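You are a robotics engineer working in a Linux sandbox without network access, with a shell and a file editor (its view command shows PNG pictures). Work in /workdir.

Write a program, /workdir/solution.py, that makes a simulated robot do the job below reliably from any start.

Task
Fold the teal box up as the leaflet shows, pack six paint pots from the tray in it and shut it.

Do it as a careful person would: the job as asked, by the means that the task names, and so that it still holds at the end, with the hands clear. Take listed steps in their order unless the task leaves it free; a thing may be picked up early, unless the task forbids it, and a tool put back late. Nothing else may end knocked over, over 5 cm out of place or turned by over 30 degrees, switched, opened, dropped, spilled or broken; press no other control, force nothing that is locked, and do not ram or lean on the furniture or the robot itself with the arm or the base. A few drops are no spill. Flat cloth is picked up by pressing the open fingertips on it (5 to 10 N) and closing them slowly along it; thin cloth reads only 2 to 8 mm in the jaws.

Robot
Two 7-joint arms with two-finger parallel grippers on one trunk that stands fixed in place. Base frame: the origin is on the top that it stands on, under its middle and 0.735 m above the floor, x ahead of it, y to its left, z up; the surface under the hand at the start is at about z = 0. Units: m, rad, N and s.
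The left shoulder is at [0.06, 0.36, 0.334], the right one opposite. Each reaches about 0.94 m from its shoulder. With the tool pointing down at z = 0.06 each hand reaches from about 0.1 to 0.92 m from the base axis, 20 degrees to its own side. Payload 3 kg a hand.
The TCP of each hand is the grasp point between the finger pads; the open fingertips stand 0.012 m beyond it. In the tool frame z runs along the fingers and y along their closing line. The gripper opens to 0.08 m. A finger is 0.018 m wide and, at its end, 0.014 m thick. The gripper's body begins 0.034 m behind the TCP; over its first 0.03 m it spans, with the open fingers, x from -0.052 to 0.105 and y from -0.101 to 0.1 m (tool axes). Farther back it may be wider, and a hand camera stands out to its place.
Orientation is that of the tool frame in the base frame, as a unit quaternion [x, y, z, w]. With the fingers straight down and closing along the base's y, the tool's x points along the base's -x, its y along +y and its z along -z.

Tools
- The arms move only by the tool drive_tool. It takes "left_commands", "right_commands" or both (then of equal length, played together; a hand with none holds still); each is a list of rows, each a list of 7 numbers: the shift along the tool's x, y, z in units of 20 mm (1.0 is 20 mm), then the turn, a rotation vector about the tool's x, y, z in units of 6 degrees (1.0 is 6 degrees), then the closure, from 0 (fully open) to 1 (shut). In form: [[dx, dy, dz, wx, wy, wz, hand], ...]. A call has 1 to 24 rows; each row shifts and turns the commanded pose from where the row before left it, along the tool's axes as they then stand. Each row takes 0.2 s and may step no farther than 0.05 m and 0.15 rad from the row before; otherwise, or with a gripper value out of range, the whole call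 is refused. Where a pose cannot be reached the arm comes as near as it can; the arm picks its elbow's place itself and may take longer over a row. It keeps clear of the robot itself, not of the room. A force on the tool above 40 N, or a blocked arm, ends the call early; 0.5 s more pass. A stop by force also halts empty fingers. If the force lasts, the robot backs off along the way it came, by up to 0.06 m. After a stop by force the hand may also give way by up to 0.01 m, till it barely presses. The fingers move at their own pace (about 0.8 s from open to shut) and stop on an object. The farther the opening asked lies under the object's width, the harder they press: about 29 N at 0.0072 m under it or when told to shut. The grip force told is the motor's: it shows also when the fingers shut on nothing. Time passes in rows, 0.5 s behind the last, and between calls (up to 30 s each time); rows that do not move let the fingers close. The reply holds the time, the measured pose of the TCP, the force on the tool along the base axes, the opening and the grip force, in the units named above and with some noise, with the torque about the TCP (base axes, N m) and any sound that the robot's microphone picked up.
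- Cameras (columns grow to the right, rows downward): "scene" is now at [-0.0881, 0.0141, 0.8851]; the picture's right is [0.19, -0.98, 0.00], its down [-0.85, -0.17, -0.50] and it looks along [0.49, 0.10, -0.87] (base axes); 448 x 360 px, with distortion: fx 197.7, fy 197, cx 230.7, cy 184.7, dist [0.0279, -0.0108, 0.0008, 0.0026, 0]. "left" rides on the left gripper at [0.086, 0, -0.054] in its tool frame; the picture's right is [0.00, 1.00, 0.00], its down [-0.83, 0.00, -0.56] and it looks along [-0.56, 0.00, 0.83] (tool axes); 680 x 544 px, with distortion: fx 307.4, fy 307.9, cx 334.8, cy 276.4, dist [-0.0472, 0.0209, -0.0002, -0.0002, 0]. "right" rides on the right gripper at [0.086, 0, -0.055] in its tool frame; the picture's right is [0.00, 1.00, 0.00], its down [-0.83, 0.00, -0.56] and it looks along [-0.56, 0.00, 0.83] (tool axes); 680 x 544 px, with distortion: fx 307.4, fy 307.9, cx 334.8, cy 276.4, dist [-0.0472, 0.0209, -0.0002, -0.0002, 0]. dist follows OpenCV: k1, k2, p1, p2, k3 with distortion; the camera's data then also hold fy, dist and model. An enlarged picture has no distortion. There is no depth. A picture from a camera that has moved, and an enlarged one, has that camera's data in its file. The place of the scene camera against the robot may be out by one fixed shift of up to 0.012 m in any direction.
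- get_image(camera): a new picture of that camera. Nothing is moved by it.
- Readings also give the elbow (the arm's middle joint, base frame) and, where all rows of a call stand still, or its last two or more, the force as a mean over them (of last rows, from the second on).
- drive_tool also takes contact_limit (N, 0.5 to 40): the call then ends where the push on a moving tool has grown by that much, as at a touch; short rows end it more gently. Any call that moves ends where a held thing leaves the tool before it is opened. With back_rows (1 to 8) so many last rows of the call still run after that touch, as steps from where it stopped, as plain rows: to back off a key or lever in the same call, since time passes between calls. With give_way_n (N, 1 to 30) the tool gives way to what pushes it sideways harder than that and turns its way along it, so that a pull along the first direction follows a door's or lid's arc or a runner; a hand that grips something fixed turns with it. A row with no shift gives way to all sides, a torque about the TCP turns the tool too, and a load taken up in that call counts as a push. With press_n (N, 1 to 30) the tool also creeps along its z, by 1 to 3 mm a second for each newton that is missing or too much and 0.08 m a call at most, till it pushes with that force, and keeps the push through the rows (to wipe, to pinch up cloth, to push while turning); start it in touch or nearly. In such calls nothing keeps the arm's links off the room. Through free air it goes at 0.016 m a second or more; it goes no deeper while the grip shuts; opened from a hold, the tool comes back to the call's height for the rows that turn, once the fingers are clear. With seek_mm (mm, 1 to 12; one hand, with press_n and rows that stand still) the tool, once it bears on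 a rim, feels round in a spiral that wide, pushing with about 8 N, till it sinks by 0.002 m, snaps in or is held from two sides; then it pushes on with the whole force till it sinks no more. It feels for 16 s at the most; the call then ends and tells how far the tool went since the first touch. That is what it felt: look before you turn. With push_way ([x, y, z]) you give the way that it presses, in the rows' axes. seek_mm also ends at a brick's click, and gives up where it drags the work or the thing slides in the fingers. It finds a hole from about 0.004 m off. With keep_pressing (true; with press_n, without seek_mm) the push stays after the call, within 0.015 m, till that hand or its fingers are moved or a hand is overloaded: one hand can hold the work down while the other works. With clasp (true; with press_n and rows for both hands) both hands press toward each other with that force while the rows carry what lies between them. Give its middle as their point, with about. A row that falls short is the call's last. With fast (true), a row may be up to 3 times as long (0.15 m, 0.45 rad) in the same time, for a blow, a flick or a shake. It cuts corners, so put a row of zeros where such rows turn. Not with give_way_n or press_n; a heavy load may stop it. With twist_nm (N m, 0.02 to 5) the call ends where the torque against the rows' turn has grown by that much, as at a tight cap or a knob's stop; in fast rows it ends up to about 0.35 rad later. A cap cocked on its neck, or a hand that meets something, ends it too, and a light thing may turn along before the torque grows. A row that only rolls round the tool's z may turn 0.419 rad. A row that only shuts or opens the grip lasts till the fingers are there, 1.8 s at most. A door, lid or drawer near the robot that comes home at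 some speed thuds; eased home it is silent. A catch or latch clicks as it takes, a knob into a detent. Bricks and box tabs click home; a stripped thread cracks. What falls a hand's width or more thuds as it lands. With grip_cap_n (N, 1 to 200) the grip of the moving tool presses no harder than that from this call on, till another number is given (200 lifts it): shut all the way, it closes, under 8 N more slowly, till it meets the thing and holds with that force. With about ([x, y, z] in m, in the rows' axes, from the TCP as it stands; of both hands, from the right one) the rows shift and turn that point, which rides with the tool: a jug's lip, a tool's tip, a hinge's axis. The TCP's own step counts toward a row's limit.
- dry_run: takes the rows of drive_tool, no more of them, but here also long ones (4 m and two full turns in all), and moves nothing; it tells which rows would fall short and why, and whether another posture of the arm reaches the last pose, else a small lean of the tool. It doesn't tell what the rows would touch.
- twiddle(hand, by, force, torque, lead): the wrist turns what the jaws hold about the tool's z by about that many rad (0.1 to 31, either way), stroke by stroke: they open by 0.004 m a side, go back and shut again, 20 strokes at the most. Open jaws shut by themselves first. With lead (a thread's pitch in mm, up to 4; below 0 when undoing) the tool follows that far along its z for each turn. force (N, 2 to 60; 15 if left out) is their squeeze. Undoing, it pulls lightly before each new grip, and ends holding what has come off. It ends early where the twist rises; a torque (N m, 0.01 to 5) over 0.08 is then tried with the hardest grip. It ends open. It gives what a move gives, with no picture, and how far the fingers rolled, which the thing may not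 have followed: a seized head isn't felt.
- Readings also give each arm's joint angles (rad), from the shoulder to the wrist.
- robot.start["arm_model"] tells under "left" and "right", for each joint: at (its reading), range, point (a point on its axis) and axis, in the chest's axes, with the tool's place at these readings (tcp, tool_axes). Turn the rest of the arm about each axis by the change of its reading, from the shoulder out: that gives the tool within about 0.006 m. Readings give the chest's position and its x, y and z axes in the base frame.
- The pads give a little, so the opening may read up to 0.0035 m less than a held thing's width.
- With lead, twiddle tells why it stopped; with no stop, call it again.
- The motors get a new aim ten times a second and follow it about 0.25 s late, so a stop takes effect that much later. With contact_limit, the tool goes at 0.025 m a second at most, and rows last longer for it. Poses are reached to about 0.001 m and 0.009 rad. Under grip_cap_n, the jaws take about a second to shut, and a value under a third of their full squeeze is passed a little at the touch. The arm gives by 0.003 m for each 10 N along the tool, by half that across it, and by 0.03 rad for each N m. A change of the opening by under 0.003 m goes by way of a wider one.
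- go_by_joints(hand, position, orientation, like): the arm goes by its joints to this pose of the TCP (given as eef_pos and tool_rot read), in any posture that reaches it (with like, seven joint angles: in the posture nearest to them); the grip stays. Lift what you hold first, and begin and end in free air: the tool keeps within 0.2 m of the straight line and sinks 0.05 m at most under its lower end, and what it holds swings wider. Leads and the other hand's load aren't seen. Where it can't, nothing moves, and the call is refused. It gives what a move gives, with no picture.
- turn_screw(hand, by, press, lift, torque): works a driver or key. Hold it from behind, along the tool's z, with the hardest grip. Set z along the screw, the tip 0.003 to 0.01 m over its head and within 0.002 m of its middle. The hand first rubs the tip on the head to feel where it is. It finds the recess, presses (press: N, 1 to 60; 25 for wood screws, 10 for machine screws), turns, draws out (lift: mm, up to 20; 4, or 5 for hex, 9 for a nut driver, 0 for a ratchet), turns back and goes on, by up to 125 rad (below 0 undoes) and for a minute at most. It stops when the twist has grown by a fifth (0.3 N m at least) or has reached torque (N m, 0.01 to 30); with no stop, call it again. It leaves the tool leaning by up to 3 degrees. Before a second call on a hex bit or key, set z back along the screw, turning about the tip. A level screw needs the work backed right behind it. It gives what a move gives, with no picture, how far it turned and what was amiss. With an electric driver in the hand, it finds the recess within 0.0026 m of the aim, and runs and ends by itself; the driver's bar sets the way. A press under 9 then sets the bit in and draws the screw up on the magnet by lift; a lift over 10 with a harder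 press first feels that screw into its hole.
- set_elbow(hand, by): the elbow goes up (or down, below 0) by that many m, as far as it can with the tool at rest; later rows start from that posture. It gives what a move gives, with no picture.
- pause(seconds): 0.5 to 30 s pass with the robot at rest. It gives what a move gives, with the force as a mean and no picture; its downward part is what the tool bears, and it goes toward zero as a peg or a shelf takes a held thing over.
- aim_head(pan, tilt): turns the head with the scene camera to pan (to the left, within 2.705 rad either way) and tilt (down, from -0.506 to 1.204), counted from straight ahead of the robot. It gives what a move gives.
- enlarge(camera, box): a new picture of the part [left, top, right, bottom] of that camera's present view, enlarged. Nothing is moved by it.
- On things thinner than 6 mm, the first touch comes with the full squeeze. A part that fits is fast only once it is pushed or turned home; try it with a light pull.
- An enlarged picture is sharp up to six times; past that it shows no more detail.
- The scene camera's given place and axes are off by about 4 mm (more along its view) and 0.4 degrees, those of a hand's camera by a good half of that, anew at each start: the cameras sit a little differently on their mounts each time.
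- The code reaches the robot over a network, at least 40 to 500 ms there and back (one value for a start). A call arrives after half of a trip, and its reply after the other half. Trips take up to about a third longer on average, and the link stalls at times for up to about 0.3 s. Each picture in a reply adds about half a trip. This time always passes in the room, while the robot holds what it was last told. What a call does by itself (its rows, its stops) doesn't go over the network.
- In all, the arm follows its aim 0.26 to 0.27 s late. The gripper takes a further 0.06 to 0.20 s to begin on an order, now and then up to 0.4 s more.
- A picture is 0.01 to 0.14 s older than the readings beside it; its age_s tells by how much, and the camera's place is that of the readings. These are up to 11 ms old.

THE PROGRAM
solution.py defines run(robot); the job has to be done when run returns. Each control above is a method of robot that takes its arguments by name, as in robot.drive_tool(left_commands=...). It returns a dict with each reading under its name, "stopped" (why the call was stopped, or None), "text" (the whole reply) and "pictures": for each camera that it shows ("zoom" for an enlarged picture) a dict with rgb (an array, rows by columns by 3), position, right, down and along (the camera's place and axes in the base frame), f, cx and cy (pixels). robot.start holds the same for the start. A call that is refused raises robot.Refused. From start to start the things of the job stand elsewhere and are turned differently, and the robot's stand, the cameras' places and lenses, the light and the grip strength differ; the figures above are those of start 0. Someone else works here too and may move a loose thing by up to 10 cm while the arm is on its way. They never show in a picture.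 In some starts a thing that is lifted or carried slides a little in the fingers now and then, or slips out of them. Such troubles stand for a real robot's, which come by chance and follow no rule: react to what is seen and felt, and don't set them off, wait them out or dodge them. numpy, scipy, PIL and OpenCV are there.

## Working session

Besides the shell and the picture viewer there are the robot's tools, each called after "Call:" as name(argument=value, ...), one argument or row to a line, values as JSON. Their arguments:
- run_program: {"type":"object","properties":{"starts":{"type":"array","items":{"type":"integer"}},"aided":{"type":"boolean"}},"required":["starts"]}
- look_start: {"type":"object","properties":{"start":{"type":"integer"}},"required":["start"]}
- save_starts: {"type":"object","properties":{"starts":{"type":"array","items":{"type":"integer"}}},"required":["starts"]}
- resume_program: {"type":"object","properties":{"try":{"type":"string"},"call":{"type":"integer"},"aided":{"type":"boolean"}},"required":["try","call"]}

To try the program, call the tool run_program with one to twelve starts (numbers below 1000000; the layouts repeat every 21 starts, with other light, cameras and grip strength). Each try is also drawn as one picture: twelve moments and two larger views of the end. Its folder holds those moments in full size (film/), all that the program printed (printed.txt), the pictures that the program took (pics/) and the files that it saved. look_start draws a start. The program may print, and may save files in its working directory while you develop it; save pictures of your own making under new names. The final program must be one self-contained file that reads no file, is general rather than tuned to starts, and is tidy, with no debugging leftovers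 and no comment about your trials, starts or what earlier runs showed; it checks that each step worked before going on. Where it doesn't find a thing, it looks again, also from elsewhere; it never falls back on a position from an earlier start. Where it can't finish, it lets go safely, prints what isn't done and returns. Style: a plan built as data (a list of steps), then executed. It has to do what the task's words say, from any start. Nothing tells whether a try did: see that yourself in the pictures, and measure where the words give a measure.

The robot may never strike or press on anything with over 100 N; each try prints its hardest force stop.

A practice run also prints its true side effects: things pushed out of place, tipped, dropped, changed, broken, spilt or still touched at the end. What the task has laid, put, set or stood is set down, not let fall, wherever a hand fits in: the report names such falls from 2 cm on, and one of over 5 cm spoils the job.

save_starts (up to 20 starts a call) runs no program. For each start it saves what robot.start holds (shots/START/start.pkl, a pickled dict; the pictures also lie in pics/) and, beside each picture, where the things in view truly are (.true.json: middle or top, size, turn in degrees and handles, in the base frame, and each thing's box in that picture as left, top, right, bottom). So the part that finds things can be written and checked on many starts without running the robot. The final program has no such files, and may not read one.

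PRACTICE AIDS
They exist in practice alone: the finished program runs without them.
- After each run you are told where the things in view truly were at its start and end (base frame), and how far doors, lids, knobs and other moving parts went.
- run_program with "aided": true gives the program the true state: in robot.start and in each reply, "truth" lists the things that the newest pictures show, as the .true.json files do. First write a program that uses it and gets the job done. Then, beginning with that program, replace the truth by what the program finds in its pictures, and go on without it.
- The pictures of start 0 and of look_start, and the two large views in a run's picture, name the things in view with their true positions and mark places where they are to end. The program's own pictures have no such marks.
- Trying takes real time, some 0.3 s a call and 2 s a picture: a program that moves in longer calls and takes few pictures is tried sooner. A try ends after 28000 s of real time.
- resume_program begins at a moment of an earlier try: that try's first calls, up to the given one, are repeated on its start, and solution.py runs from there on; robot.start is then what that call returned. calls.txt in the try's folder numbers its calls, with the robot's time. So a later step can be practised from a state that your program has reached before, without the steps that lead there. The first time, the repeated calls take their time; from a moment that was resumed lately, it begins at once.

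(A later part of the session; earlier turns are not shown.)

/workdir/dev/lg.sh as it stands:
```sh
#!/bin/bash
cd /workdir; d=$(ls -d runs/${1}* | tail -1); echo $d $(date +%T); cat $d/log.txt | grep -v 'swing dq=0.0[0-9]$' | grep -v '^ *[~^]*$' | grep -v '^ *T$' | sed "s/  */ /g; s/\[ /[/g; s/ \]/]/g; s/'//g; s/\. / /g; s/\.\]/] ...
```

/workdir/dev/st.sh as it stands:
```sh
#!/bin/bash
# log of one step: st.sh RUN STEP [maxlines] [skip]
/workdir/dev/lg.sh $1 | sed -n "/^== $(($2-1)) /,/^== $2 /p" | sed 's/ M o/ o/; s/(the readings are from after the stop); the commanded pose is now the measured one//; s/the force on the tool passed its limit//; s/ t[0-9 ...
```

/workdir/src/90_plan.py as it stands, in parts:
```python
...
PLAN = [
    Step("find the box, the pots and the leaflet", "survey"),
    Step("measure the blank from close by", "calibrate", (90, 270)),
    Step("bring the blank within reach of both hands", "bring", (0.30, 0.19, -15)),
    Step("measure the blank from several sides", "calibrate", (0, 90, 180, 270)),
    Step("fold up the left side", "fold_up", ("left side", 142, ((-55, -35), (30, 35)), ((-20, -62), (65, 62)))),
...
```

Call:
run_program(
  starts=[44,59,60,63,74,75,76,77,78,79,85,88],
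  aided=true,
)

```text
start 44: the program ran to its end; ended at 1589 s after 894 calls; force stops 1, the hardest at 40 N; side effects: none; picture: runs/092_start44/film.png
truly, at the start (base frame, m): teal box middle [0.275, 0.22, 0.002], turned -21.0 degrees; paint pot middle [0.133, -0.172, 0.018], turned 76.0 degrees; teal box inside top [0.275, 0.221, 0.003], turned -21.0 degrees; paint pot middle [0.202, -0.184, 0.018], turned 88.0 degrees; paint pot middle [0.271, -0.197, 0.018], turned 60.0 degrees; paint pot middle [0.214, -0.117, 0.018], turned 62.0 degrees; paint pot middle [0.145, -0.105, 0.018], turned 90.0 degrees; paint pot middle [0.283, -0.13, 0.018], turned 74.0 degrees; box leaflet middle [0.554, 0.056, 0.133], turned -107.0 degrees; folded blue t-shirt middle [0.326, -0.467, 0.031], turned -89.0 degrees; folded green t-shirt middle [0.328, -0.463, 0.01], turned -91.0 degrees; teal box right side middle [0.377, 0.181, 0.002], turned to -0.0 degrees (shut 90.0, open 0.0); teal box right front ear middle [0.341, 0.085, 0.002], turned to -0.0 degrees (shut 90.0, open 0.0); teal box right back ear middle [0.413, 0.276, 0.002], turned to 0.0 degrees (shut 90.0, open 0.0); tray middle [0.208, -0.151, 0.005], turned 80.0 degrees; teal box front wall middle [0.238, 0.124, 0.002], turned to -0.0 degrees (shut 90.0, open 0.0)
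truly, at the end (base frame, m): teal box middle [0.336, 0.155, 0.002], turned -4.0 degrees; paint pot middle [0.313, 0.194, 0.017], turned -126.0 degrees; teal box inside top [0.336, 0.156, 0.003], turned -4.0 degrees; paint pot middle [0.288, 0.162, 0.017], turned -87.0 degrees; paint pot middle [0.332, 0.154, 0.017], turned 77.0 degrees; paint pot middle [0.305, 0.12, 0.017], turned 67.0 degrees; paint pot middle [0.377, 0.171, 0.017], turned 89.0 degrees; paint pot middle [0.366, 0.125, 0.017], turned 92.0 degrees; folded blue t-shirt middle [0.326, -0.467, 0.031], turned -89.0 degrees; folded green t-shirt middle [0.328, -0.463, 0.01], turned -91.0 degrees; teal box back wall middle [0.342, 0.232, 0.027], turned to 87.5 degrees (shut 90.0, open 0.0); teal box left back ear middle [0.286, 0.232, 0.027], turned to 89.5 degrees (shut 90.0, open 0.0); teal box right back ear middle [0.397, 0.224, 0.027], turned to 89.5 degrees (shut 90.0, open 0.0); teal box lid middle [0.336, 0.162, 0.053], turned to 92.2 degrees (shut 90.0, open 0.0); teal box left lid wing middle [0.257, 0.164, 0.033], turned to 91.1 degrees (shut 90.0, open 0.0); teal box right lid wing middle [0.416, 0.152, 0.033], turned to 88.8 degrees (shut 90.0, open 0.0)
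truly, parts that move: teal box right side turns from 90 (shut) to 0 (open) degrees: -0 at the start, -0 to 138.1 on the way, 89.2 at the end; teal box right front ear turns from 90 (shut) to 0 (open) degrees: -0 at the start, -0.7 to 143 on the way, 89.6 at the end; teal box right back ear turns from 90 (shut) to 0 (open) degrees: 0 at the start, -7 to 172 on the way, 89.5 at the end; teal box front wall turns from 90 (shut) to 0 (open) degrees: -0 at the start, -0.1 to 92.1 on the way, 89.5 at the end; teal box wall top turns from 90 (shut) to 0 (open) degrees: -0 at the start, -0.9 to 86.5 on the way, 85.2 at the end; teal box lid flap turns from 90 (shut) to 0 (open) degrees: 0 at the start, 0 to 115.2 on the way, 87.5 at the end; teal box lid turns from 90 (shut) to 0 (open) degrees: 0 at the start, -0.6 to 92.2 on the way, 92.2 at the end; teal box left lid wing turns from 90 (shut) to 0 (open) degrees: 0 at the start, 0 to 169.1 on the way, 91.1 at the end
Trying to fold up the right side: stopped in row 6 (left hand): the force on the tool passed its limit at 40 N (the readings are from after the stop); the commanded pose is now the measured one
Trying to fold up the right side: the right side stands at only -0 degrees

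start 59: the program ran to its end; ended at 1231 s after 856 calls; force stops 0; side effects: none; picture: runs/092_start59/film.png
truly, at the start (base frame, m): teal box middle [0.163, 0.136, 0.002], turned -83.0 degrees; paint pot middle [0.158, -0.183, 0.018], turned -159.0 degrees; teal box inside top [0.165, 0.136, 0.003], turned -83.0 degrees; paint pot middle [0.167, -0.086, 0.018], turned -161.0 degrees; paint pot middle [0.255, -0.195, 0.018], turned -145.0 degrees; paint pot middle [0.202, -0.237, 0.018], turned -131.0 degrees; paint pot middle [0.114, -0.128, 0.018], turned -147.0 degrees; paint pot middle [0.211, -0.14, 0.018], turned -133.0 degrees; box leaflet middle [0.609, 0.17, 0.133], turned -83.0 degrees; folded blue t-shirt middle [0.325, -0.467, 0.031], turned -89.0 degrees; teal box lid flap middle [0.453, 0.17, 0.002], turned to 0.0 degrees (shut 90.0, open 0.0); folded green t-shirt middle [0.328, -0.463, 0.01], turned -91.0 degrees; teal box right lid wing middle [0.376, 0.061, 0.002], turned to 0.0 degrees (shut 90.0, open 0.0); teal box lid middle [0.361, 0.159, 0.002], turned to 0.0 degrees (shut 90.0, open 0.0); teal box left lid wing middle [0.353, 0.258, 0.002], turned to 0.0 degrees (shut 90.0, open 0.0); teal box right back ear middle [0.277, 0.039, 0.002], turned to 0.0 degrees (shut 90.0, open 0.0)
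truly, at the end (base frame, m): teal box middle [0.367, 0.173, 0.002], turned -1.0 degrees; paint pot middle [0.341, 0.211, 0.017], turned 174.0 degrees; teal box inside top [0.367, 0.175, 0.003], turned -1.0 degrees; paint pot middle [0.318, 0.176, 0.017], turned 13.0 degrees; paint pot middle [0.363, 0.172, 0.017], turned -63.0 degrees; paint pot middle [0.338, 0.137, 0.017], turned 176.0 degrees; paint pot middle [0.406, 0.19, 0.017], turned -163.0 degrees; paint pot middle [0.398, 0.148, 0.017], turned -80.0 degrees; folded blue t-shirt middle [0.325, -0.467, 0.031], turned -89.0 degrees; folded green t-shirt middle [0.328, -0.463, 0.01], turned -91.0 degrees; teal box back wall middle [0.368, 0.251, 0.027], turned to 87.5 degrees (shut 90.0, open 0.0); teal box left back ear middle [0.313, 0.247, 0.027], turned to 89.5 degrees (shut 90.0, open 0.0); teal box right back ear middle [0.424, 0.246, 0.027], turned to 89.5 degrees (shut 90.0, open 0.0); teal box lid middle [0.367, 0.18, 0.053], turned to 92.4 degrees (shut 90.0, open 0.0); teal box left lid wing middle [0.287, 0.178, 0.033], turned to 88.8 degrees (shut 90.0, open 0.0); teal box right lid wing middle [0.447, 0.176, 0.033], turned to 87.8 degrees (shut 90.0, open 0.0)
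truly, parts that move: teal box lid flap turns from 90 (shut) to 0 (open) degrees: 0 at the start, 0 to 113.2 on the way, 87.3 at the end; teal box right lid wing turns from 90 (shut) to 0 (open) degrees: 0 at the start, 0 to 162.5 on the way, 87.8 at the end; teal box lid turns from 90 (shut) to 0 (open) degrees: 0 at the start, -0.9 to 92.4 on the way, 92.4 at the end; teal box left lid wing turns from 90 (shut) to 0 (open) degrees: 0 at the start, 0 to 167.3 on the way, 88.8 at the end; teal box right back ear turns from 90 (shut) to 0 (open) degrees: 0 at the start, -2.7 to 172 on the way, 89.5 at the end; teal box left back ear turns from 90 (shut) to 0 (open) degrees: 0 at the start, -0.8 to 169 on the way, 89.5 at the end; teal box back wall turns from 90 (shut) to 0 (open) degrees: -0 at the start, -1.3 to 87.5 on the way, 87.5 at the end; teal box right side turns from 90 (shut) to 0 (open) degrees: -0 at the start, -0.1 to 135.9 on the way, 89.2 at the end

start 60: the program ran to its end; ended at 1372 s after 848 calls; force stops 1, the hardest at 40 N; side effects: none; picture: runs/092_start60/film.png
truly, at the start (base frame, m): teal box middle [0.185, 0.139, 0.002], turned -111.0 degrees; paint pot middle [0.181, -0.073, 0.018], turned -22.0 degrees; teal box inside top [0.187, 0.138, 0.003], turned -111.0 degrees; paint pot middle [0.16, -0.14, 0.018], turned -10.0 degrees; paint pot middle [0.203, -0.227, 0.018], turned -24.0 degrees; paint pot middle [0.245, -0.094, 0.018], turned -8.0 degrees; paint pot middle [0.224, -0.161, 0.018], turned -36.0 degrees; paint pot middle [0.138, -0.207, 0.018], turned -38.0 degrees; box leaflet middle [0.618, 0.125, 0.133], turned -85.0 degrees; teal box lid flap middle [0.458, 0.036, 0.002], turned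 to 0.0 degrees (shut 90.0, open 0.0); folded blue t-shirt middle [0.326, -0.517, 0.031], turned -89.0 degrees; folded green t-shirt middle [0.329, -0.513, 0.01], turned -91.0 degrees; teal box left lid wing middle [0.41, 0.16, 0.002], turned to 0.0 degrees (shut 90.0, open 0.0); teal box lid middle [0.372, 0.068, 0.002], turned to 0.0 degrees (shut 90.0, open 0.0); teal box right lid wing middle [0.339, -0.025, 0.002], turned to 0.0 degrees (shut 90.0, open 0.0); tray middle [0.192, -0.15, 0.005], turned -18.0 degrees
truly, at the end (base frame, m): teal box middle [0.371, 0.118, 0.002], turned -2.0 degrees; paint pot middle [0.346, 0.156, 0.017], turned 32.0 degrees; teal box inside top [0.371, 0.12, 0.003], turned -2.0 degrees; paint pot middle [0.32, 0.121, 0.017], turned -116.0 degrees; paint pot middle [0.367, 0.117, 0.017], turned -30.0 degrees; paint pot middle [0.341, 0.082, 0.017], turned -2.0 degrees; paint pot middle [0.412, 0.134, 0.017], turned -44.0 degrees; paint pot middle [0.403, 0.091, 0.017], turned -3.0 degrees; folded blue t-shirt middle [0.326, -0.517, 0.031], turned -89.0 degrees; folded green t-shirt middle [0.329, -0.513, 0.01], turned -91.0 degrees; teal box back wall middle [0.374, 0.196, 0.027], turned to 87.5 degrees (shut 90.0, open 0.0); teal box left back ear middle [0.318, 0.194, 0.027], turned to 89.5 degrees (shut 90.0, open 0.0); teal box right back ear middle [0.429, 0.19, 0.027], turned to 89.5 degrees (shut 90.0, open 0.0)
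truly, parts that move: teal box lid flap turns from 90 (shut) to 0 (open) degrees: 0 at the start, 0 to 117.2 on the way, 87.6 at the end; teal box left lid wing turns from 90 (shut) to 0 (open) degrees: 0 at the start, 0 to 165.6 on the way, 89.2 at the end; teal box lid turns from 90 (shut) to 0 (open) degrees: 0 at the start, -0.7 to 92.1 on the way, 92.1 at the end; teal box right lid wing turns from 90 (shut) to 0 (open) degrees: 0 at the start, 0 to 164.6 on the way, 88.7 at the end; teal box left side turns from 90 (shut) to 0 (open) degrees: -0 at the start, -0 to 136.6 on the way, 89.2 at the end; teal box left back ear turns from 90 (shut) to 0 (open) degrees: 0 at the start, -0.9 to 171.3 on the way, 89.5 at the end; teal box left front ear turns from 90 (shut) to 0 (open) degrees: -0 at the start, -4 to 142.8 on the way, 89.6 at the end; teal box back wall turns from 90 (shut) to 0 (open) degrees: -0 at the start, -1.2 to 87.5 on the way, 87.5 at the end

start 63: the program ran to its end; ended at 1398 s after 879 calls; force stops 0; side effects: none; picture: runs/092_start63/film.png
truly, at the start (base frame, m): teal box middle [0.14, 0.191, 0.002], turned -61.0 degrees; paint pot middle [0.276, -0.193, 0.018], turned -148.0 degrees; teal box inside top [0.142, 0.191, 0.003], turned -61.0 degrees; paint pot middle [0.221, -0.232, 0.018], turned -134.0 degrees; paint pot middle [0.18, -0.175, 0.018], turned -162.0 degrees; paint pot middle [0.195, -0.079, 0.018], turned -164.0 degrees; paint pot middle [0.139, -0.119, 0.018], turned -150.0 degrees; paint pot middle [0.235, -0.136, 0.018], turned -136.0 degrees; box leaflet middle [0.599, 0.201, 0.133], turned -91.0 degrees; folded blue t-shirt middle [0.325, -0.517, 0.031], turned -89.0 degrees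; folded green t-shirt middle [0.328, -0.513, 0.01], turned -91.0 degrees; tray middle [0.208, -0.156, 0.005], turned -144.0 degrees; teal box right lid wing middle [0.366, 0.201, 0.002], turned to 0.0 degrees (shut 90.0, open 0.0); teal box lid flap middle [0.396, 0.331, 0.002], turned to 0.0 degrees (shut 90.0, open 0.0); teal box lid middle [0.315, 0.286, 0.002], turned to 0.0 degrees (shut 90.0, open 0.0); teal box right back ear middle [0.282, 0.143, 0.002], turned to 0.0 degrees (shut 90.0, open 0.0)
truly, at the end (base frame, m): teal box middle [0.345, 0.105, 0.002], turned 2.0 degrees; paint pot middle [0.316, 0.142, 0.017], turned -143.0 degrees; teal box inside top [0.345, 0.107, 0.003], turned 2.0 degrees; paint pot middle [0.295, 0.103, 0.017], turned 14.0 degrees; paint pot middle [0.341, 0.106, 0.017], turned -144.0 degrees; paint pot middle [0.32, 0.066, 0.017], turned -159.0 degrees; paint pot middle [0.384, 0.126, 0.017], turned -161.0 degrees; paint pot middle [0.378, 0.083, 0.017], turned -99.0 degrees; folded blue t-shirt middle [0.325, -0.517, 0.031], turned -89.0 degrees; folded green t-shirt middle [0.328, -0.513, 0.01], turned -91.0 degrees; teal box back wall middle [0.342, 0.183, 0.027], turned to 87.6 degrees (shut 90.0, open 0.0); teal box right back ear middle [0.398, 0.181, 0.027], turned to 89.5 degrees (shut 90.0, open 0.0); teal box left back ear middle [0.287, 0.176, 0.027], turned to 89.4 degrees (shut 90.0, open 0.0); box leaflet middle [0.599, 0.201, 0.133], turned -91.0 degrees
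truly, parts that move: teal box right lid wing turns from 90 (shut) to 0 (open) degrees: 0 at the start, -0.1 to 167.5 on the way, 89.1 at the end; teal box lid flap turns from 90 (shut) to 0 (open) degrees: 0 at the start, 0 to 114.6 on the way, 86.7 at the end; teal box lid turns from 90 (shut) to 0 (open) degrees: 0 at the start, -0.6 to 93 on the way, 93 at the end; teal box right back ear turns from 90 (shut) to 0 (open) degrees: 0 at the start, -5.1 to 172 on the way, 89.5 at the end; teal box left lid wing turns from 90 (shut) to 0 (open) degrees: 0 at the start, -0.1 to 168.4 on the way, 89.8 at the end; teal box left back ear turns from 90 (shut) to 0 (open) degrees: 0 at the start, -1.1 to 169.2 on the way, 89.4 at the end; teal box back wall turns from 90 (shut) to 0 (open) degrees: -0 at the start, -1.7 to 87.6 on the way, 87.6 at the end; teal box right side turns from 90 (shut) to 0 (open) degrees: -0 at the start, -0 to 137.2 on the way, 89.3 at the end
Trying to fold up the left wing: the left lid wing stands at only 7 degrees

start 74: the program ran to its end; ended at 1387 s after 807 calls; force stops 1, the hardest at 40 N; side effects: none; picture: runs/092_start74/film.png
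truly, at the start (base frame, m): teal box middle [0.196, 0.149, 0.002], turned -61.0 degrees; paint pot middle [0.165, -0.119, 0.018], turned -57.0 degrees; teal box inside top [0.197, 0.15, 0.003], turned -61.0 degrees; paint pot middle [0.257, -0.151, 0.018], turned -55.0 degrees; paint pot middle [0.101, -0.149, 0.018], turned -85.0 degrees; paint pot middle [0.13, -0.21, 0.018], turned -71.0 degrees; paint pot middle [0.193, -0.181, 0.018], turned -83.0 degrees; paint pot middle [0.228, -0.09, 0.018], turned -69.0 degrees; box leaflet middle [0.641, 0.166, 0.133], turned -101.0 degrees; folded blue t-shirt middle [0.326, -0.467, 0.031], turned -89.0 degrees; folded green t-shirt middle [0.328, -0.463, 0.01], turned -91.0 degrees; teal box right lid wing middle [0.421, 0.161, 0.002], turned to 0.0 degrees (shut 90.0, open 0.0); teal box right back ear middle [0.338, 0.103, 0.002], turned to 0.0 degrees (shut 90.0, open 0.0); teal box lid flap middle [0.451, 0.291, 0.002], turned to 0.0 degrees (shut 90.0, open 0.0)
truly, at the end (base frame, m): teal box middle [0.37, 0.118, 0.002], turned 0.0 degrees; paint pot middle [0.343, 0.154, 0.017], turned -68.0 degrees; teal box inside top [0.37, 0.12, 0.003], turned 0.0 degrees; paint pot middle [0.321, 0.119, 0.017], turned 96.0 degrees; paint pot middle [0.366, 0.117, 0.017], turned -51.0 degrees; paint pot middle [0.343, 0.079, 0.017], turned -76.0 degrees; paint pot middle [0.409, 0.138, 0.017], turned -95.0 degrees; paint pot middle [0.403, 0.095, 0.017], turned -35.0 degrees; folded blue t-shirt middle [0.326, -0.467, 0.031], turned -89.0 degrees; folded green t-shirt middle [0.328, -0.463, 0.01], turned -91.0 degrees; teal box back wall middle [0.37, 0.196, 0.027], turned to 87.5 degrees (shut 90.0, open 0.0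); teal box left back ear middle [0.314, 0.191, 0.027], turned to 89.6 degrees (shut 90.0, open 0.0); teal box right back ear middle [0.425, 0.192, 0.027], turned to 89.5 degrees (shut 90.0, open 0.0)
truly, parts that move: teal box right lid wing turns from 90 (shut) to 0 (open) degrees: 0 at the start, 0 to 163 on the way, 88.6 at the end; teal box right back ear turns from 90 (shut) to 0 (open) degrees: 0 at the start, -5 to 172 on the way, 89.5 at the end; teal box lid flap turns from 90 (shut) to 0 (open) degrees: 0 at the start, 0 to 112.1 on the way, 87.7 at the end; teal box left lid wing turns from 90 (shut) to 0 (open) degrees: 0 at the start, 0 to 168.3 on the way, 90.8 at the end; teal box left back ear turns from 90 (shut) to 0 (open) degrees: 0 at the start, -1.2 to 169.1 on the way, 89.6 at the end; teal box lid turns from 90 (shut) to 0 (open) degrees: 0 at the start, -0.6 to 91.9 on the way, 91.9 at the end; teal box back wall turns from 90 (shut) to 0 (open) degrees: -0 at the start, -1.1 to 87.5 on the way, 87.5 at the end; teal box right side turns from 90 (shut) to 0 (open) degrees: -0 at the start, -0 to 137.1 on the way, 89.2 at the end
Trying to pack pot 5: the jaws do not hold the pot

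start 75: the program ran to its end; ended at 1608 s after 897 calls; force stops 1, the hardest at 40 N; side effects: none; picture: runs/092_start75/film.png
truly, at the start (base frame, m): teal box middle [0.13, 0.184, 0.002], turned -83.0 degrees; paint pot middle [0.118, -0.056, 0.018], turned 170.0 degrees; teal box inside top [0.131, 0.184, 0.003], turned -83.0 degrees; paint pot middle [0.181, -0.131, 0.018], turned -176.0 degrees; paint pot middle [0.175, -0.201, 0.018], turned 172.0 degrees; paint pot middle [0.186, -0.061, 0.018], turned 156.0 degrees; paint pot middle [0.108, -0.196, 0.018], turned -174.0 degrees; paint pot middle [0.113, -0.126, 0.018], turned 158.0 degrees; box leaflet middle [0.593, 0.136, 0.133], turned -110.0 degrees; folded blue t-shirt middle [0.326, -0.467, 0.031], turned -89.0 degrees; teal box lid flap middle [0.419, 0.219, 0.002], turned to 0.0 degrees (shut 90.0, open 0.0); folded green t-shirt middle [0.328, -0.463, 0.01], turned -91.0 degrees; teal box right lid wing middle [0.343, 0.11, 0.002], turned to 0.0 degrees (shut 90.0, open 0.0); teal box lid middle [0.328, 0.208, 0.002], turned to 0.0 degrees (shut 90.0, open 0.0); teal box left lid wing middle [0.319, 0.306, 0.002], turned to 0.0 degrees (shut 90.0, open 0.0)
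truly, at the end (base frame, m): teal box middle [0.351, 0.128, 0.002], turned -3.0 degrees; paint pot middle [0.325, 0.166, 0.017], turned -84.0 degrees; teal box inside top [0.351, 0.13, 0.003], turned -3.0 degrees; paint pot middle [0.301, 0.132, 0.017], turned -180.0 degrees; paint pot middle [0.347, 0.127, 0.017], turned 170.0 degrees; paint pot middle [0.32, 0.092, 0.017], turned 125.0 degrees; paint pot middle [0.391, 0.144, 0.017], turned 152.0 degrees; paint pot middle [0.381, 0.1, 0.017], turned -139.0 degrees; folded blue t-shirt middle [0.326, -0.467, 0.031], turned -89.0 degrees; folded green t-shirt middle [0.328, -0.463, 0.01], turned -91.0 degrees; teal box back wall middle [0.355, 0.206, 0.027], turned to 87.5 degrees (shut 90.0, open 0.0); teal box left back ear middle [0.299, 0.204, 0.027], turned to 89.5 degrees (shut 90.0, open 0.0); teal box right back ear middle [0.41, 0.199, 0.027], turned to 89.5 degrees (shut 90.0, open 0.0); teal box lid middle [0.352, 0.135, 0.053], turned to 92.2 degrees (shut 90.0, open 0.0)
truly, parts that move: teal box lid flap turns from 90 (shut) to 0 (open) degrees: 0 at the start, 0 to 112 on the way, 87.4 at the end; teal box right lid wing turns from 90 (shut) to 0 (open) degrees: 0 at the start, -0.1 to 164.8 on the way, 88.9 at the end; teal box lid turns from 90 (shut) to 0 (open) degrees: 0 at the start, -0.5 to 92.2 on the way, 92.2 at the end; teal box left lid wing turns from 90 (shut) to 0 (open) degrees: 0 at the start, 0 to 167.1 on the way, 90.2 at the end; teal box left back ear turns from 90 (shut) to 0 (open) degrees: 0 at the start, -3.2 to 171.4 on the way, 89.5 at the end; teal box left side turns from 90 (shut) to 0 (open) degrees: -0 at the start, -0 to 136.1 on the way, 89.2 at the end; teal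 box right back ear turns from 90 (shut) to 0 (open) degrees: 0 at the start, -5.6 to 172 on the way, 89.5 at the end; teal box back wall turns from 90 (shut) to 0 (open) degrees: -0 at the start, -1.4 to 87.5 on the way, 87.5 at the end

start 76: the program ran to its end; ended at 1794 s after 1051 calls; force stops 3, the hardest at 40 N; side effects: none; picture: runs/092_start76/film.png
truly, at the start (base frame, m): teal box middle [0.054, 0.179, 0.002], turned -91.0 degrees; paint pot middle [0.248, -0.069, 0.018], turned 99.0 degrees; teal box inside top [0.056, 0.179, 0.003], turned -91.0 degrees; paint pot middle [0.181, -0.087, 0.018], turned 87.0 degrees; paint pot middle [0.132, -0.171, 0.018], turned 101.0 degrees; paint pot middle [0.199, -0.153, 0.018], turned 113.0 degrees; paint pot middle [0.113, -0.106, 0.018], turned 115.0 degrees; paint pot middle [0.267, -0.134, 0.018], turned 85.0 degrees; box leaflet middle [0.54, 0.057, 0.133], turned -97.0 degrees; teal box lid flap middle [0.346, 0.172, 0.002], turned to 0.0 degrees (shut 90.0, open 0.0); teal box lid middle [0.254, 0.174, 0.002], turned to 0.0 degrees (shut 90.0, open 0.0); teal box left lid wing middle [0.259, 0.273, 0.002], turned to 0.0 degrees (shut 90.0, open 0.0); teal box right lid wing middle [0.255, 0.075, 0.002], turned to 0.0 degrees (shut 90.0, open 0.0); folded blue t-shirt middle [0.275, -0.517, 0.031], turned -89.0 degrees
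truly, at the end (base frame, m): teal box middle [0.332, 0.145, 0.002], turned -8.0 degrees; paint pot middle [0.31, 0.186, 0.017], turned 98.0 degrees; teal box inside top [0.332, 0.147, 0.003], turned -8.0 degrees; paint pot middle [0.282, 0.154, 0.017], turned 76.0 degrees; paint pot middle [0.326, 0.146, 0.017], turned -10.0 degrees; paint pot middle [0.299, 0.114, 0.017], turned 101.0 degrees; paint pot middle [0.373, 0.157, 0.017], turned -88.0 degrees; paint pot middle [0.36, 0.119, 0.017], turned 114.0 degrees; folded blue t-shirt middle [0.275, -0.517, 0.031], turned -89.0 degrees; folded green t-shirt middle [0.278, -0.513, 0.01], turned -91.0 degrees; teal box back wall middle [0.343, 0.222, 0.027], turned to 87.5 degrees (shut 90.0, open 0.0); teal box left back ear middle [0.287, 0.226, 0.027], turned to 89.5 degrees (shut 90.0, open 0.0); teal box right back ear middle [0.397, 0.21, 0.027], turned to 89.5 degrees (shut 90.0, open 0.0); teal box lid middle [0.333, 0.153, 0.053], turned to 92.0 degrees (shut 90.0, open 0.0)
truly, parts that move: teal box lid flap turns from 90 (shut) to 0 (open) degrees: 0 at the start, 0 to 113.8 on the way, 87.6 at the end; teal box lid turns from 90 (shut) to 0 (open) degrees: 0 at the start, -0.9 to 92 on the way, 92 at the end; teal box left lid wing turns from 90 (shut) to 0 (open) degrees: 0 at the start, 0 to 165.8 on the way, 89.2 at the end; teal box right lid wing turns from 90 (shut) to 0 (open) degrees: 0 at the start, 0 to 165.7 on the way, 89.1 at the end; teal box left back ear turns from 90 (shut) to 0 (open) degrees: 0 at the start, -0.8 to 172 on the way, 89.5 at the end; teal box back wall turns from 90 (shut) to 0 (open) degrees: -0 at the start, -3 to 87.5 on the way, 87.5 at the end; teal box right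 back ear turns from 90 (shut) to 0 (open) degrees: 0 at the start, -3.4 to 172 on the way, 89.5 at the end; teal box right side turns from 90 (shut) to 0 (open) degrees: -0 at the start, -0.1 to 136.3 on the way, 89.2 at the end
Trying to fold up the right side: the right side stands at only 1 degrees
Trying to pack pot 3: the jaws do not hold the pot
Trying to pack pot 3: stopped in row 3 (left hand): the arm was blocked (arm near the robot's body); the commanded pose is now the measured one

start 77: the program ran to its end; ended at 1533 s after 946 calls; force stops 0; side effects: none; picture: runs/092_start77/film.png
truly, at the start (base frame, m): teal box middle [0.185, 0.128, 0.002], turned -68.0 degrees; paint pot middle [0.113, -0.247, 0.018], turned -165.0 degrees; teal box inside top [0.187, 0.129, 0.003], turned -68.0 degrees; paint pot middle [0.169, -0.102, 0.018], turned 165.0 degrees; paint pot middle [0.181, -0.241, 0.018], turned -179.0 degrees; paint pot middle [0.101, -0.108, 0.018], turned 179.0 degrees; paint pot middle [0.107, -0.178, 0.018], turned 167.0 degrees; paint pot middle [0.175, -0.171, 0.018], turned -167.0 degrees; box leaflet middle [0.628, 0.021, 0.133], turned -98.0 degrees; teal box right lid wing middle [0.41, 0.113, 0.002], turned to 0.0 degrees (shut 90.0, open 0.0); teal box right back ear middle [0.321, 0.065, 0.002], turned to 0.0 degrees (shut 90.0, open 0.0); teal box lid flap middle [0.455, 0.239, 0.002], turned to 0.0 degrees (shut 90.0, open 0.0); teal box lid middle [0.369, 0.204, 0.002], turned to 0.0 degrees (shut 90.0, open 0.0)
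truly, at the end (base frame, m): teal box middle [0.369, 0.118, 0.002], turned 0.0 degrees; paint pot middle [0.342, 0.156, 0.017], turned 148.0 degrees; teal box inside top [0.369, 0.12, 0.003], turned 0.0 degrees; paint pot middle [0.318, 0.12, 0.017], turned -176.0 degrees; paint pot middle [0.364, 0.118, 0.017], turned 166.0 degrees; paint pot middle [0.341, 0.082, 0.017], turned 175.0 degrees; paint pot middle [0.41, 0.137, 0.017], turned -18.0 degrees; paint pot middle [0.399, 0.093, 0.017], turned 121.0 degrees; folded blue t-shirt middle [0.325, -0.517, 0.031], turned -89.0 degrees; folded green t-shirt middle [0.328, -0.513, 0.01], turned -91.0 degrees; teal box back wall middle [0.368, 0.196, 0.027], turned to 87.5 degrees (shut 90.0, open 0.0); teal box left back ear middle [0.313, 0.191, 0.027], turned to 89.5 degrees (shut 90.0, open 0.0); teal box right back ear middle [0.424, 0.191, 0.027], turned to 89.5 degrees (shut 90.0, open 0.0)
truly, parts that move: teal box right lid wing turns from 90 (shut) to 0 (open) degrees: 0 at the start, 0 to 162.9 on the way, 88.3 at the end; teal box right back ear turns from 90 (shut) to 0 (open) degrees: 0 at the start, -2.5 to 172 on the way, 89.5 at the end; teal box lid flap turns from 90 (shut) to 0 (open) degrees: 0 at the start, 0 to 113.5 on the way, 87.2 at the end; teal box lid turns from 90 (shut) to 0 (open) degrees: 0 at the start, -0.7 to 92.5 on the way, 92.5 at the end; teal box left lid wing turns from 90 (shut) to 0 (open) degrees: 0 at the start, 0 to 168 on the way, 90 at the end; teal box left back ear turns from 90 (shut) to 0 (open) degrees: 0 at the start, -0.9 to 170.5 on the way, 89.5 at the end; teal box back wall turns from 90 (shut) to 0 (open) degrees: -0 at the start, -4.8 to 87.5 on the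 way, 87.5 at the end; teal box right side turns from 90 (shut) to 0 (open) degrees: -0 at the start, -0 to 135.7 on the way, 89.3 at the end
Trying to pack pot 6: a pot is not where it was
Trying to pack pot 6: the left hand fell short of its aim
Trying to pack pot 6: a pot is not where it was
Trying to pack pot 6: the left hand fell short of its aim

start 78: the program ran to its end; ended at 1116 s after 737 calls; force stops 4, the hardest at 40 N; side effects: none; picture: runs/092_start78/film.png
truly, at the start (base frame, m): teal box middle [0.185, 0.111, 0.002], turned -89.0 degrees; paint pot middle [0.141, -0.125, 0.018], turned 67.0 degrees; teal box inside top [0.186, 0.111, 0.003], turned -89.0 degrees; paint pot middle [0.071, -0.119, 0.018], turned 95.0 degrees; paint pot middle [0.204, -0.199, 0.018], turned 65.0 degrees; paint pot middle [0.211, -0.132, 0.018], turned 79.0 degrees; paint pot middle [0.065, -0.187, 0.018], turned 81.0 degrees; paint pot middle [0.135, -0.193, 0.018], turned 93.0 degrees; box leaflet middle [0.64, 0.09, 0.133], turned -87.0 degrees; folded blue t-shirt middle [0.326, -0.517, 0.031], turned -89.0 degrees; folded green t-shirt middle [0.329, -0.513, 0.01], turned -91.0 degrees; teal box lid flap middle [0.476, 0.115, 0.002], turned to 0.0 degrees (shut 90.0, open 0.0); teal box right lid wing middle [0.388, 0.015, 0.002], turned to 0.0 degrees (shut 90.0, open 0.0); teal box lid middle [0.384, 0.113, 0.002], turned to 0.0 degrees (shut 90.0, open 0.0); teal box right back ear middle [0.288, 0.003, 0.002], turned to 0.0 degrees (shut 90.0, open 0.0); teal box left lid wing middle [0.386, 0.212, 0.002], turned to 0.0 degrees (shut 90.0, open 0.0)
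truly, at the end (base frame, m): teal box middle [0.37, 0.117, 0.002], turned 0.0 degrees; paint pot middle [0.344, 0.154, 0.017], turned 99.0 degrees; teal box inside top [0.37, 0.119, 0.003], turned 0.0 degrees; paint pot middle [0.214, -0.129, 0.018], turned 47.0 degrees; paint pot middle [0.204, -0.199, 0.018], turned 65.0 degrees; paint pot middle [0.065, -0.187, 0.018], turned 81.0 degrees; paint pot middle [0.135, -0.193, 0.018], turned 93.0 degrees; paint pot middle [0.071, -0.119, 0.018], turned 95.0 degrees; teal box lid flap middle [0.372, 0.384, 0.083], turned to 56.3 degrees (shut 90.0, open 0.0); folded blue t-shirt middle [0.326, -0.517, 0.031], turned -89.0 degrees; folded green t-shirt middle [0.329, -0.513, 0.01], turned -91.0 degrees; teal box left lid wing middle [0.292, 0.308, 0.06], turned to 90.5 degrees (shut 90.0, open 0.0); teal box right lid wing middle [0.451, 0.306, 0.06], turned to 88.3 degrees (shut 90.0, open 0.0); teal box lid middle [0.371, 0.31, 0.04], turned to -0.7 degrees (shut 90.0, open 0.0); teal box back wall middle [0.37, 0.218, 0.01], turned to 18.8 degrees (shut 90.0, open 0.0); teal box left back ear middle [0.314, 0.19, 0.027], turned to 91.2 degrees (shut 90.0, open 0.0)
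truly, parts that move: teal box lid flap turns from 90 (shut) to 0 (open) degrees: 0 at the start, 0 to 111.6 on the way, 56.3 at the end; teal box right lid wing turns from 90 (shut) to 0 (open) degrees: 0 at the start, 0 to 164.2 on the way, 88.3 at the end; teal box lid turns from 90 (shut) to 0 (open) degrees: 0 at the start, -0.7 to 1.6 on the way, -0.7 at the end; teal box right back ear turns from 90 (shut) to 0 (open) degrees: 0 at the start, -2.4 to 172 on the way, 93.7 at the end; teal box left lid wing turns from 90 (shut) to 0 (open) degrees: 0 at the start, 0 to 168.6 on the way, 90.5 at the end; teal box left back ear turns from 90 (shut) to 0 (open) degrees: 0 at the start, -4.1 to 170.1 on the way, 91.2 at the end; teal box back wall turns from 90 (shut) to 0 (open) degrees: -0 at the start, -1.7 to 18.8 on the way, 18.8 at the end; teal box right side turns from 90 (shut) to 0 (open) degrees: -0 at the start, -0.1 to 135.7 on the way, 89.1 at the end
Trying to turn in the right back ear: stopped in row 1 (right hand): the force on the tool passed its limit at 40 N (the readings are from after the stop); the commanded pose is now the measured one
Trying to pack pot 2: the arms reach it nowhere
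Trying to pack pot 2: the arms reach it nowhere
Trying to pack pot 2: the arms reach it nowhere
Trying to pack pot 2: the arms reach it nowhere
Trying to pack pot 2: the arms reach it nowhere

start 79: the program ran to its end; ended at 1451 s after 906 calls; force stops 2, the hardest at 40 N; side effects: none; picture: runs/092_start79/film.png
truly, at the start (base frame, m): teal box middle [0.118, 0.202, 0.002], turned -80.0 degrees; paint pot middle [0.165, -0.07, 0.018], turned 35.0 degrees; teal box inside top [0.119, 0.202, 0.003], turned -80.0 degrees; paint pot middle [0.133, -0.008, 0.018], turned 23.0 degrees; paint pot middle [0.225, -0.038, 0.018], turned 9.0 degrees; paint pot middle [0.193, 0.024, 0.018], turned 37.0 degrees; paint pot middle [0.197, -0.132, 0.018], turned 7.0 degrees; paint pot middle [0.257, -0.1, 0.018], turned 21.0 degrees; box leaflet middle [0.624, 0.146, 0.133], turned -101.0 degrees; teal box lid flap middle [0.405, 0.251, 0.002], turned to 0.0 degrees (shut 90.0, open 0.0); teal box right lid wing middle [0.334, 0.139, 0.002], turned to 0.0 degrees (shut 90.0, open 0.0); teal box lid middle [0.314, 0.236, 0.002], turned to 0.0 degrees (shut 90.0, open 0.0); teal box left lid wing middle [0.301, 0.334, 0.002], turned to 0.0 degrees (shut 90.0, open 0.0); folded blue t-shirt middle [0.325, -0.367, 0.031], turned -89.0 degrees; folded green t-shirt middle [0.328, -0.363, 0.01], turned -91.0 degrees
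truly, at the end (base frame, m): teal box middle [0.37, 0.118, 0.002], turned -1.0 degrees; paint pot middle [0.344, 0.157, 0.017], turned 59.0 degrees; teal box inside top [0.37, 0.12, 0.003], turned -1.0 degrees; paint pot middle [0.319, 0.121, 0.017], turned 21.0 degrees; paint pot middle [0.364, 0.119, 0.017], turned 6.0 degrees; paint pot middle [0.34, 0.082, 0.017], turned -48.0 degrees; paint pot middle [0.409, 0.134, 0.017], turned 57.0 degrees; paint pot middle [0.4, 0.093, 0.017], turned 4.0 degrees; folded blue t-shirt middle [0.325, -0.367, 0.031], turned -89.0 degrees; folded green t-shirt middle [0.328, -0.363, 0.01], turned -91.0 degrees; teal box back wall middle [0.371, 0.196, 0.027], turned to 87.5 degrees (shut 90.0, open 0.0); teal box left back ear middle [0.316, 0.193, 0.027], turned to 89.5 degrees (shut 90.0, open 0.0); teal box right back ear middle [0.427, 0.191, 0.027], turned to 89.5 degrees (shut 90.0, open 0.0)
truly, parts that move: teal box lid flap turns from 90 (shut) to 0 (open) degrees: 0 at the start, 0 to 114.8 on the way, 87.4 at the end; teal box right lid wing turns from 90 (shut) to 0 (open) degrees: 0 at the start, 0 to 163.8 on the way, 88.1 at the end; teal box lid turns from 90 (shut) to 0 (open) degrees: 0 at the start, -0.5 to 92.2 on the way, 92.2 at the end; teal box left lid wing turns from 90 (shut) to 0 (open) degrees: 0 at the start, 0 to 165.4 on the way, 89 at the end; teal box left back ear turns from 90 (shut) to 0 (open) degrees: 0 at the start, -3.1 to 169.4 on the way, 89.5 at the end; teal box back wall turns from 90 (shut) to 0 (open) degrees: -0 at the start, -1.4 to 87.5 on the way, 87.5 at the end; teal box left side turns from 90 (shut) to 0 (open) degrees: -0 at the start, -0 to 136.1 on the way, 89.2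 at the end; teal box right back ear turns from 90 (shut) to 0 (open) degrees: 0 at the start, -3.2 to 172 on the way, 89.5 at the end
Trying to crease the right back ear: stopped in row 16 (right hand): the force on the tool passed its limit at 40 N (the readings are from after the stop); the commanded pose is now the measured one

start 85: the program ran to its end; ended at 1344 s after 858 calls; force stops 0; side effects: none; picture: runs/092_start85/film.png
truly, at the start (base frame, m): teal box middle [0.136, 0.187, 0.002], turned -62.0 degrees; paint pot middle [0.214, -0.182, 0.018], turned -1.0 degrees; teal box inside top [0.137, 0.188, 0.003], turned -62.0 degrees; paint pot middle [0.208, -0.112, 0.018], turned -13.0 degrees; paint pot middle [0.134, -0.048, 0.018], turned 1.0 degrees; paint pot middle [0.14, -0.118, 0.018], turned 13.0 degrees; paint pot middle [0.202, -0.042, 0.018], turned 15.0 degrees; paint pot middle [0.146, -0.188, 0.018], turned -15.0 degrees; box leaflet middle [0.539, 0.041, 0.133], turned -108.0 degrees; teal box right lid wing middle [0.361, 0.196, 0.002], turned to 0.0 degrees (shut 90.0, open 0.0); teal box lid flap middle [0.393, 0.325, 0.002], turned to 0.0 degrees (shut 90.0, open 0.0); teal box right back ear middle [0.277, 0.139, 0.002], turned to 0.0 degrees (shut 90.0, open 0.0); teal box lid middle [0.312, 0.281, 0.002], turned to 0.0 degrees (shut 90.0, open 0.0); teal box back wall middle [0.226, 0.235, 0.002], turned to -0.0 degrees (shut 90.0, open 0.0); teal box right side middle [0.188, 0.09, 0.002], turned to -0.0 degrees (shut 90.0, open 0.0); teal box left lid wing middle [0.267, 0.37, 0.002], turned to 0.0 degrees (shut 90.0, open 0.0)
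truly, at the end (base frame, m): teal box middle [0.306, 0.146, 0.002], turned -4.0 degrees; paint pot middle [0.282, 0.186, 0.017], turned 35.0 degrees; teal box inside top [0.306, 0.148, 0.003], turned -4.0 degrees; paint pot middle [0.256, 0.15, 0.017], turned 10.0 degrees; paint pot middle [0.301, 0.147, 0.017], turned 72.0 degrees; paint pot middle [0.276, 0.111, 0.017], turned 0.0 degrees; paint pot middle [0.347, 0.162, 0.017], turned 159.0 degrees; paint pot middle [0.336, 0.121, 0.017], turned 0.0 degrees; folded blue t-shirt middle [0.275, -0.467, 0.031], turned -89.0 degrees; folded green t-shirt middle [0.278, -0.463, 0.01], turned -91.0 degrees; teal box back wall middle [0.311, 0.224, 0.027], turned to 87.5 degrees (shut 90.0, open 0.0); teal box right back ear middle [0.367, 0.216, 0.027], turned to 89.5 degrees (shut 90.0, open 0.0); teal box left back ear middle [0.256, 0.223, 0.027], turned to 89.5 degrees (shut 90.0, open 0.0); teal box lid middle [0.307, 0.153, 0.052], turned to 92.8 degrees (shut 90.0, open 0.0)
truly, parts that move: teal box right lid wing turns from 90 (shut) to 0 (open) degrees: 0 at the start, 0 to 165.6 on the way, 88.8 at the end; teal box lid flap turns from 90 (shut) to 0 (open) degrees: 0 at the start, 0 to 117.7 on the way, 86.9 at the end; teal box right back ear turns from 90 (shut) to 0 (open) degrees: 0 at the start, -3.3 to 172 on the way, 89.5 at the end; teal box lid turns from 90 (shut) to 0 (open) degrees: 0 at the start, -1.4 to 92.8 on the way, 92.8 at the end; teal box back wall turns from 90 (shut) to 0 (open) degrees: -0 at the start, -1.6 to 87.5 on the way, 87.5 at the end; teal box right side turns from 90 (shut) to 0 (open) degrees: -0 at the start, -0 to 136.2 on the way, 89.3 at the end; teal box left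 lid wing turns from 90 (shut) to 0 (open) degrees: 0 at the start, 0 to 167.5 on the way, 89.3 at the end; teal box left back ear turns from 90 (shut) to 0 (open) degrees: 0 at the start, -1.1 to 171 on the way, 89.5 at the end

start 88: the program ran to its end; ended at 1187 s after 838 calls; force stops 2, the hardest at 40 N; side effects: none; picture: runs/092_start88/film.png
truly, at the start (base frame, m): teal box middle [0.152, 0.168, 0.002], turned -92.0 degrees; paint pot middle [0.098, -0.146, 0.018], turned 74.0 degrees; teal box inside top [0.154, 0.168, 0.003], turned -92.0 degrees; paint pot middle [0.181, -0.094, 0.018], turned 60.0 degrees; paint pot middle [0.249, -0.109, 0.018], turned 72.0 degrees; paint pot middle [0.112, -0.079, 0.018], turned 88.0 degrees; paint pot middle [0.235, -0.176, 0.018], turned 58.0 degrees; paint pot middle [0.166, -0.161, 0.018], turned 86.0 degrees; box leaflet middle [0.62, 0.112, 0.133], turned -97.0 degrees; teal box lid flap middle [0.444, 0.158, 0.002], turned to 0.0 degrees (shut 90.0, open 0.0); folded blue t-shirt middle [0.325, -0.467, 0.031], turned -89.0 degrees; folded green t-shirt middle [0.328, -0.463, 0.01], turned -91.0 degrees; teal box right lid wing middle [0.351, 0.062, 0.002], turned to 0.0 degrees (shut 90.0, open 0.0); teal box lid middle [0.352, 0.161, 0.002], turned to 0.0 degrees (shut 90.0, open 0.0); teal box left lid wing middle [0.358, 0.26, 0.002], turned to 0.0 degrees (shut 90.0, open 0.0); teal box right back ear middle [0.25, 0.055, 0.002], turned to 0.0 degrees (shut 90.0, open 0.0)
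truly, at the end (base frame, m): teal box middle [0.371, 0.118, 0.002], turned 0.0 degrees; paint pot middle [0.344, 0.157, 0.017], turned 92.0 degrees; teal box inside top [0.371, 0.12, 0.003], turned 0.0 degrees; paint pot middle [0.321, 0.119, 0.017], turned -10.0 degrees; paint pot middle [0.366, 0.118, 0.017], turned 63.0 degrees; paint pot middle [0.343, 0.08, 0.017], turned 175.0 degrees; paint pot middle [0.41, 0.135, 0.017], turned 86.0 degrees; paint pot middle [0.403, 0.095, 0.017], turned 49.0 degrees; folded blue t-shirt middle [0.325, -0.467, 0.031], turned -89.0 degrees; folded green t-shirt middle [0.328, -0.463, 0.01], turned -91.0 degrees; teal box back wall middle [0.371, 0.196, 0.027], turned to 87.5 degrees (shut 90.0, open 0.0); teal box left back ear middle [0.315, 0.191, 0.027], turned to 89.5 degrees (shut 90.0, open 0.0); teal box right back ear middle [0.427, 0.191, 0.027], turned to 89.4 degrees (shut 90.0, open 0.0)
truly, parts that move: teal box lid flap turns from 90 (shut) to 0 (open) degrees: 0 at the start, -0.1 to 117.6 on the way, 87.2 at the end; teal box right lid wing turns from 90 (shut) to 0 (open) degrees: 0 at the start, 0 to 163.3 on the way, 87.9 at the end; teal box lid turns from 90 (shut) to 0 (open) degrees: 0 at the start, -0.6 to 92.4 on the way, 92.4 at the end; teal box left lid wing turns from 90 (shut) to 0 (open) degrees: 0 at the start, 0 to 166.1 on the way, 88 at the end; teal box right back ear turns from 90 (shut) to 0 (open) degrees: 0 at the start, -4.4 to 172 on the way, 89.4 at the end; teal box left back ear turns from 90 (shut) to 0 (open) degrees: 0 at the start, -1.1 to 169.5 on the way, 89.5 at the end; teal box left side turns from 90 (shut) to 0 (open) degrees: -0 at the start, -0 to 136.1 on the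 way, 90.1 at the end; teal box back wall turns from 90 (shut) to 0 (open) degrees: -0 at the start, -1.7 to 87.5 on the way, 87.5 at the end
Trying to fold up the left wing: stopped in row 4 (left hand): the arm was blocked (arm near the robot's body); the commanded pose is now the measured one
```

```bash
cd /workdir
dev/st.sh 092_start78 22 26 | cut -c1-140; echo; dev/st.sh 092_start77 26 24 | cut -c1-150
```

```text
== 21 pack pot 1 call 666 real 1436 cpu 98
 pots True [[-27, 38], [-297, -236], [-302, -303], [-227, -242], [-233, -309], [-163, -315]] [0.4 2 2.4 1.3 1.7 1.7]
 opt l c0.23 p[-227 -242] cam-70 lean[-0 -0] gap38
673 l [-226.8 -241.6 95.3] F [-0.1 -0.2 0.2] o59.5 h-0
 V676 a0.86 n151 d1.1 [370 117 -1] e[0.4 -0.3 -0] FW=97(+7) WT=31(-55) 
 pots True [[-163, -316], [-232, -312], [-227, -245], [-301, -306], [-296, -239], [-27, 37]] [1.4 0.4 0.4 1.1 1 0.4]
678 l [-226.6 -244.6 29.9] F [-0.6 -0.2 -0.7] o59.5 h0
679 l [-226.5 -244.6 30] F [0.1 -0.1 0.1] o36.9 h-0
680 l [-225.6 -243.5 95.4] F [1.1 0 -1.1] o36.9 h0
681 l [-155.3 -246.2 94.8] F [-0.4 -0.2 -1.3] o36.9 h0
 V684 a0.80 n176 d1.4 [371 117 -0] e[1.3 -0 0.3] FW=96(+7) WT=31(-55) 
685 l [-157 -246.7 40.5] F [-0.7 -0.1 -0.9] o36.9 h-1
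686 l [-156.9 -246.7 30.8] F [0.3 -0.5 0.3] o36.9 h0
687 l [-156.9 -246.6 30.9] F [0.3 -0.2 0] o44.6 h0
688 l [-156 -246.2 94.6] F [-0 0.6 0] o44.6 h-0
 V690 a0.82 n179 d1.3 [371 117 -0] e[1.4 0.1 0.3] FW=96(+7) WT=31(-55) RS=86(-3) 
 pots True [[-165, -317], [-235, -311], [-157, -246], [-298, -238], [-304, -303], [-28, 36]] [0.8 0.6 0.5 1.4 2.4 1]
 BETTER?
!! Trying to pack pot 2: the arms reach it nowhere
694 l [-155.9 -245.4 159.6] F [-0.3 -0 -0.9] o44.6 h-0
 V702 a0.84 n339 d0.8 [371 117 -1] e[0.7 -0.3 -0.3] FW=93(+4) WT=32(-54) RS=90 
 pots True [[-295, -239], [-300, -306], [-231, -312], [-153, -246], [-161, -317], [-28, 36]] [2 2.3 1.7 1.5 1.7 1]
 pots True [[-295, -239], [-300, -306], [-231, -312], [-153, -246], [-161, -317], [-28, 37]] [1.9 2.3 1.7 1.5 1.7 1]
 BETTER?
!! Trying to pack pot 2: the arms reach it nowhere
 V712 a0.84 n344 d0.8 [371 117 -1] e[0.7 -0.2 -0.3] WT=32(-54) FLAP=54(-2) 

== 25 pack pot 5 call 773 real 1744 cpu 118
 pots False [[-6, -1], [-28, 36], [40, 18], [-253, -365], [-51, 1], [-29, -36]] [0.9 1.3 1 1.5 0.9 0.5]
777 l [37.8 16.9 160.3] F [-0 0.3 0.6] o44.5 h-1
 pots True [[-6, -1], [-28, 36], [40, 18], [-253, -365], [-52, 1], [-31, -36]] [0.9 1.3 1 1.5 1.1 2]
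 opt l c3.05 p[-249 -357] cam70 lean[9 24] gap38
784 l [-249.5 -356.6 92.9] F [-0.1 -0.1 -0.2] o59.7 h-0
 V786 UNSURE a0.84 n79 d2.2 [371 116 -1] e[1.1 0 0.3] 
 pots False [[-6, -1], [-28, 36], [40, 18], [-253, -365], [-52, 1], [-31, -36]] [0.9 1.3 1 1.5 1.1 2]
!! Trying to pack pot 6: a pot is not where it was
788 l [-250.3 -356.4 159.1] F [0.1 0.3 0.7] o59.7 h0
 V795 a0.91 n374 d0.7 [370 116 -1] e[0.3 -0.1 -0] 
 pots True [[-252, -365], [-51, 2], [-29, -36], [-28, 37], [-6, -1], [40, 19]] [1.5 1 1 1.4 1.3 0.9]
 pots True [[-252, -365], [-51, 2], [-29, -36], [-28, 37], [-6, -1], [40, 19]] [1.5 1 1 1.4 1.3 0.9]
 opt l c3.35 p[-246 -358] cam50 lean[17 20] gap38
 V804 a0.89 n152 d1.4 [371 116 -1] e[0.9 -0 0.2] 
 pots True [[-254, -366], [-52, 2], [-30, -36], [-29, 37], [-6, -1], [40, 19]] [0.7 1 1 1.4 1.3 0.9]
806 l [-248.3 -359.1 78.6] F [0.8 -0.5 0.3] o59.7 h-0 left hand out of reach, approached as far as the arm can: row 3 (row 3: the arm would meet the r
!! Trying to pack pot 6: the left hand fell short of its aim
807 l [-248.3 -359.5 159.3] F [0.4 -0.1 -0.7] o59.7 h0
 V814 a0.91 n372 d0.7 [370 116 -1] e[0.2 -0.1 -0] 
 pots True [[-252, -365], [-51, 2], [-29, -36], [-28, 37], [-6, -1], [40, 19]] [1.5 1 1 1.5 1.3 0.9]
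 pots True [[-252, -365], [-51, 2], [-29, -36], [-28, 37], [-6, -1], [40, 19]] [1.5 1 1 1.4 1.3 0.9]
 opt l c4.53 p[-249 -356] cam70 lean[9 24] gap38
 V823 UNSURE a0.80 n65 d2.5 [371 116 -0] e[1.1 0.1 0.5] 
```

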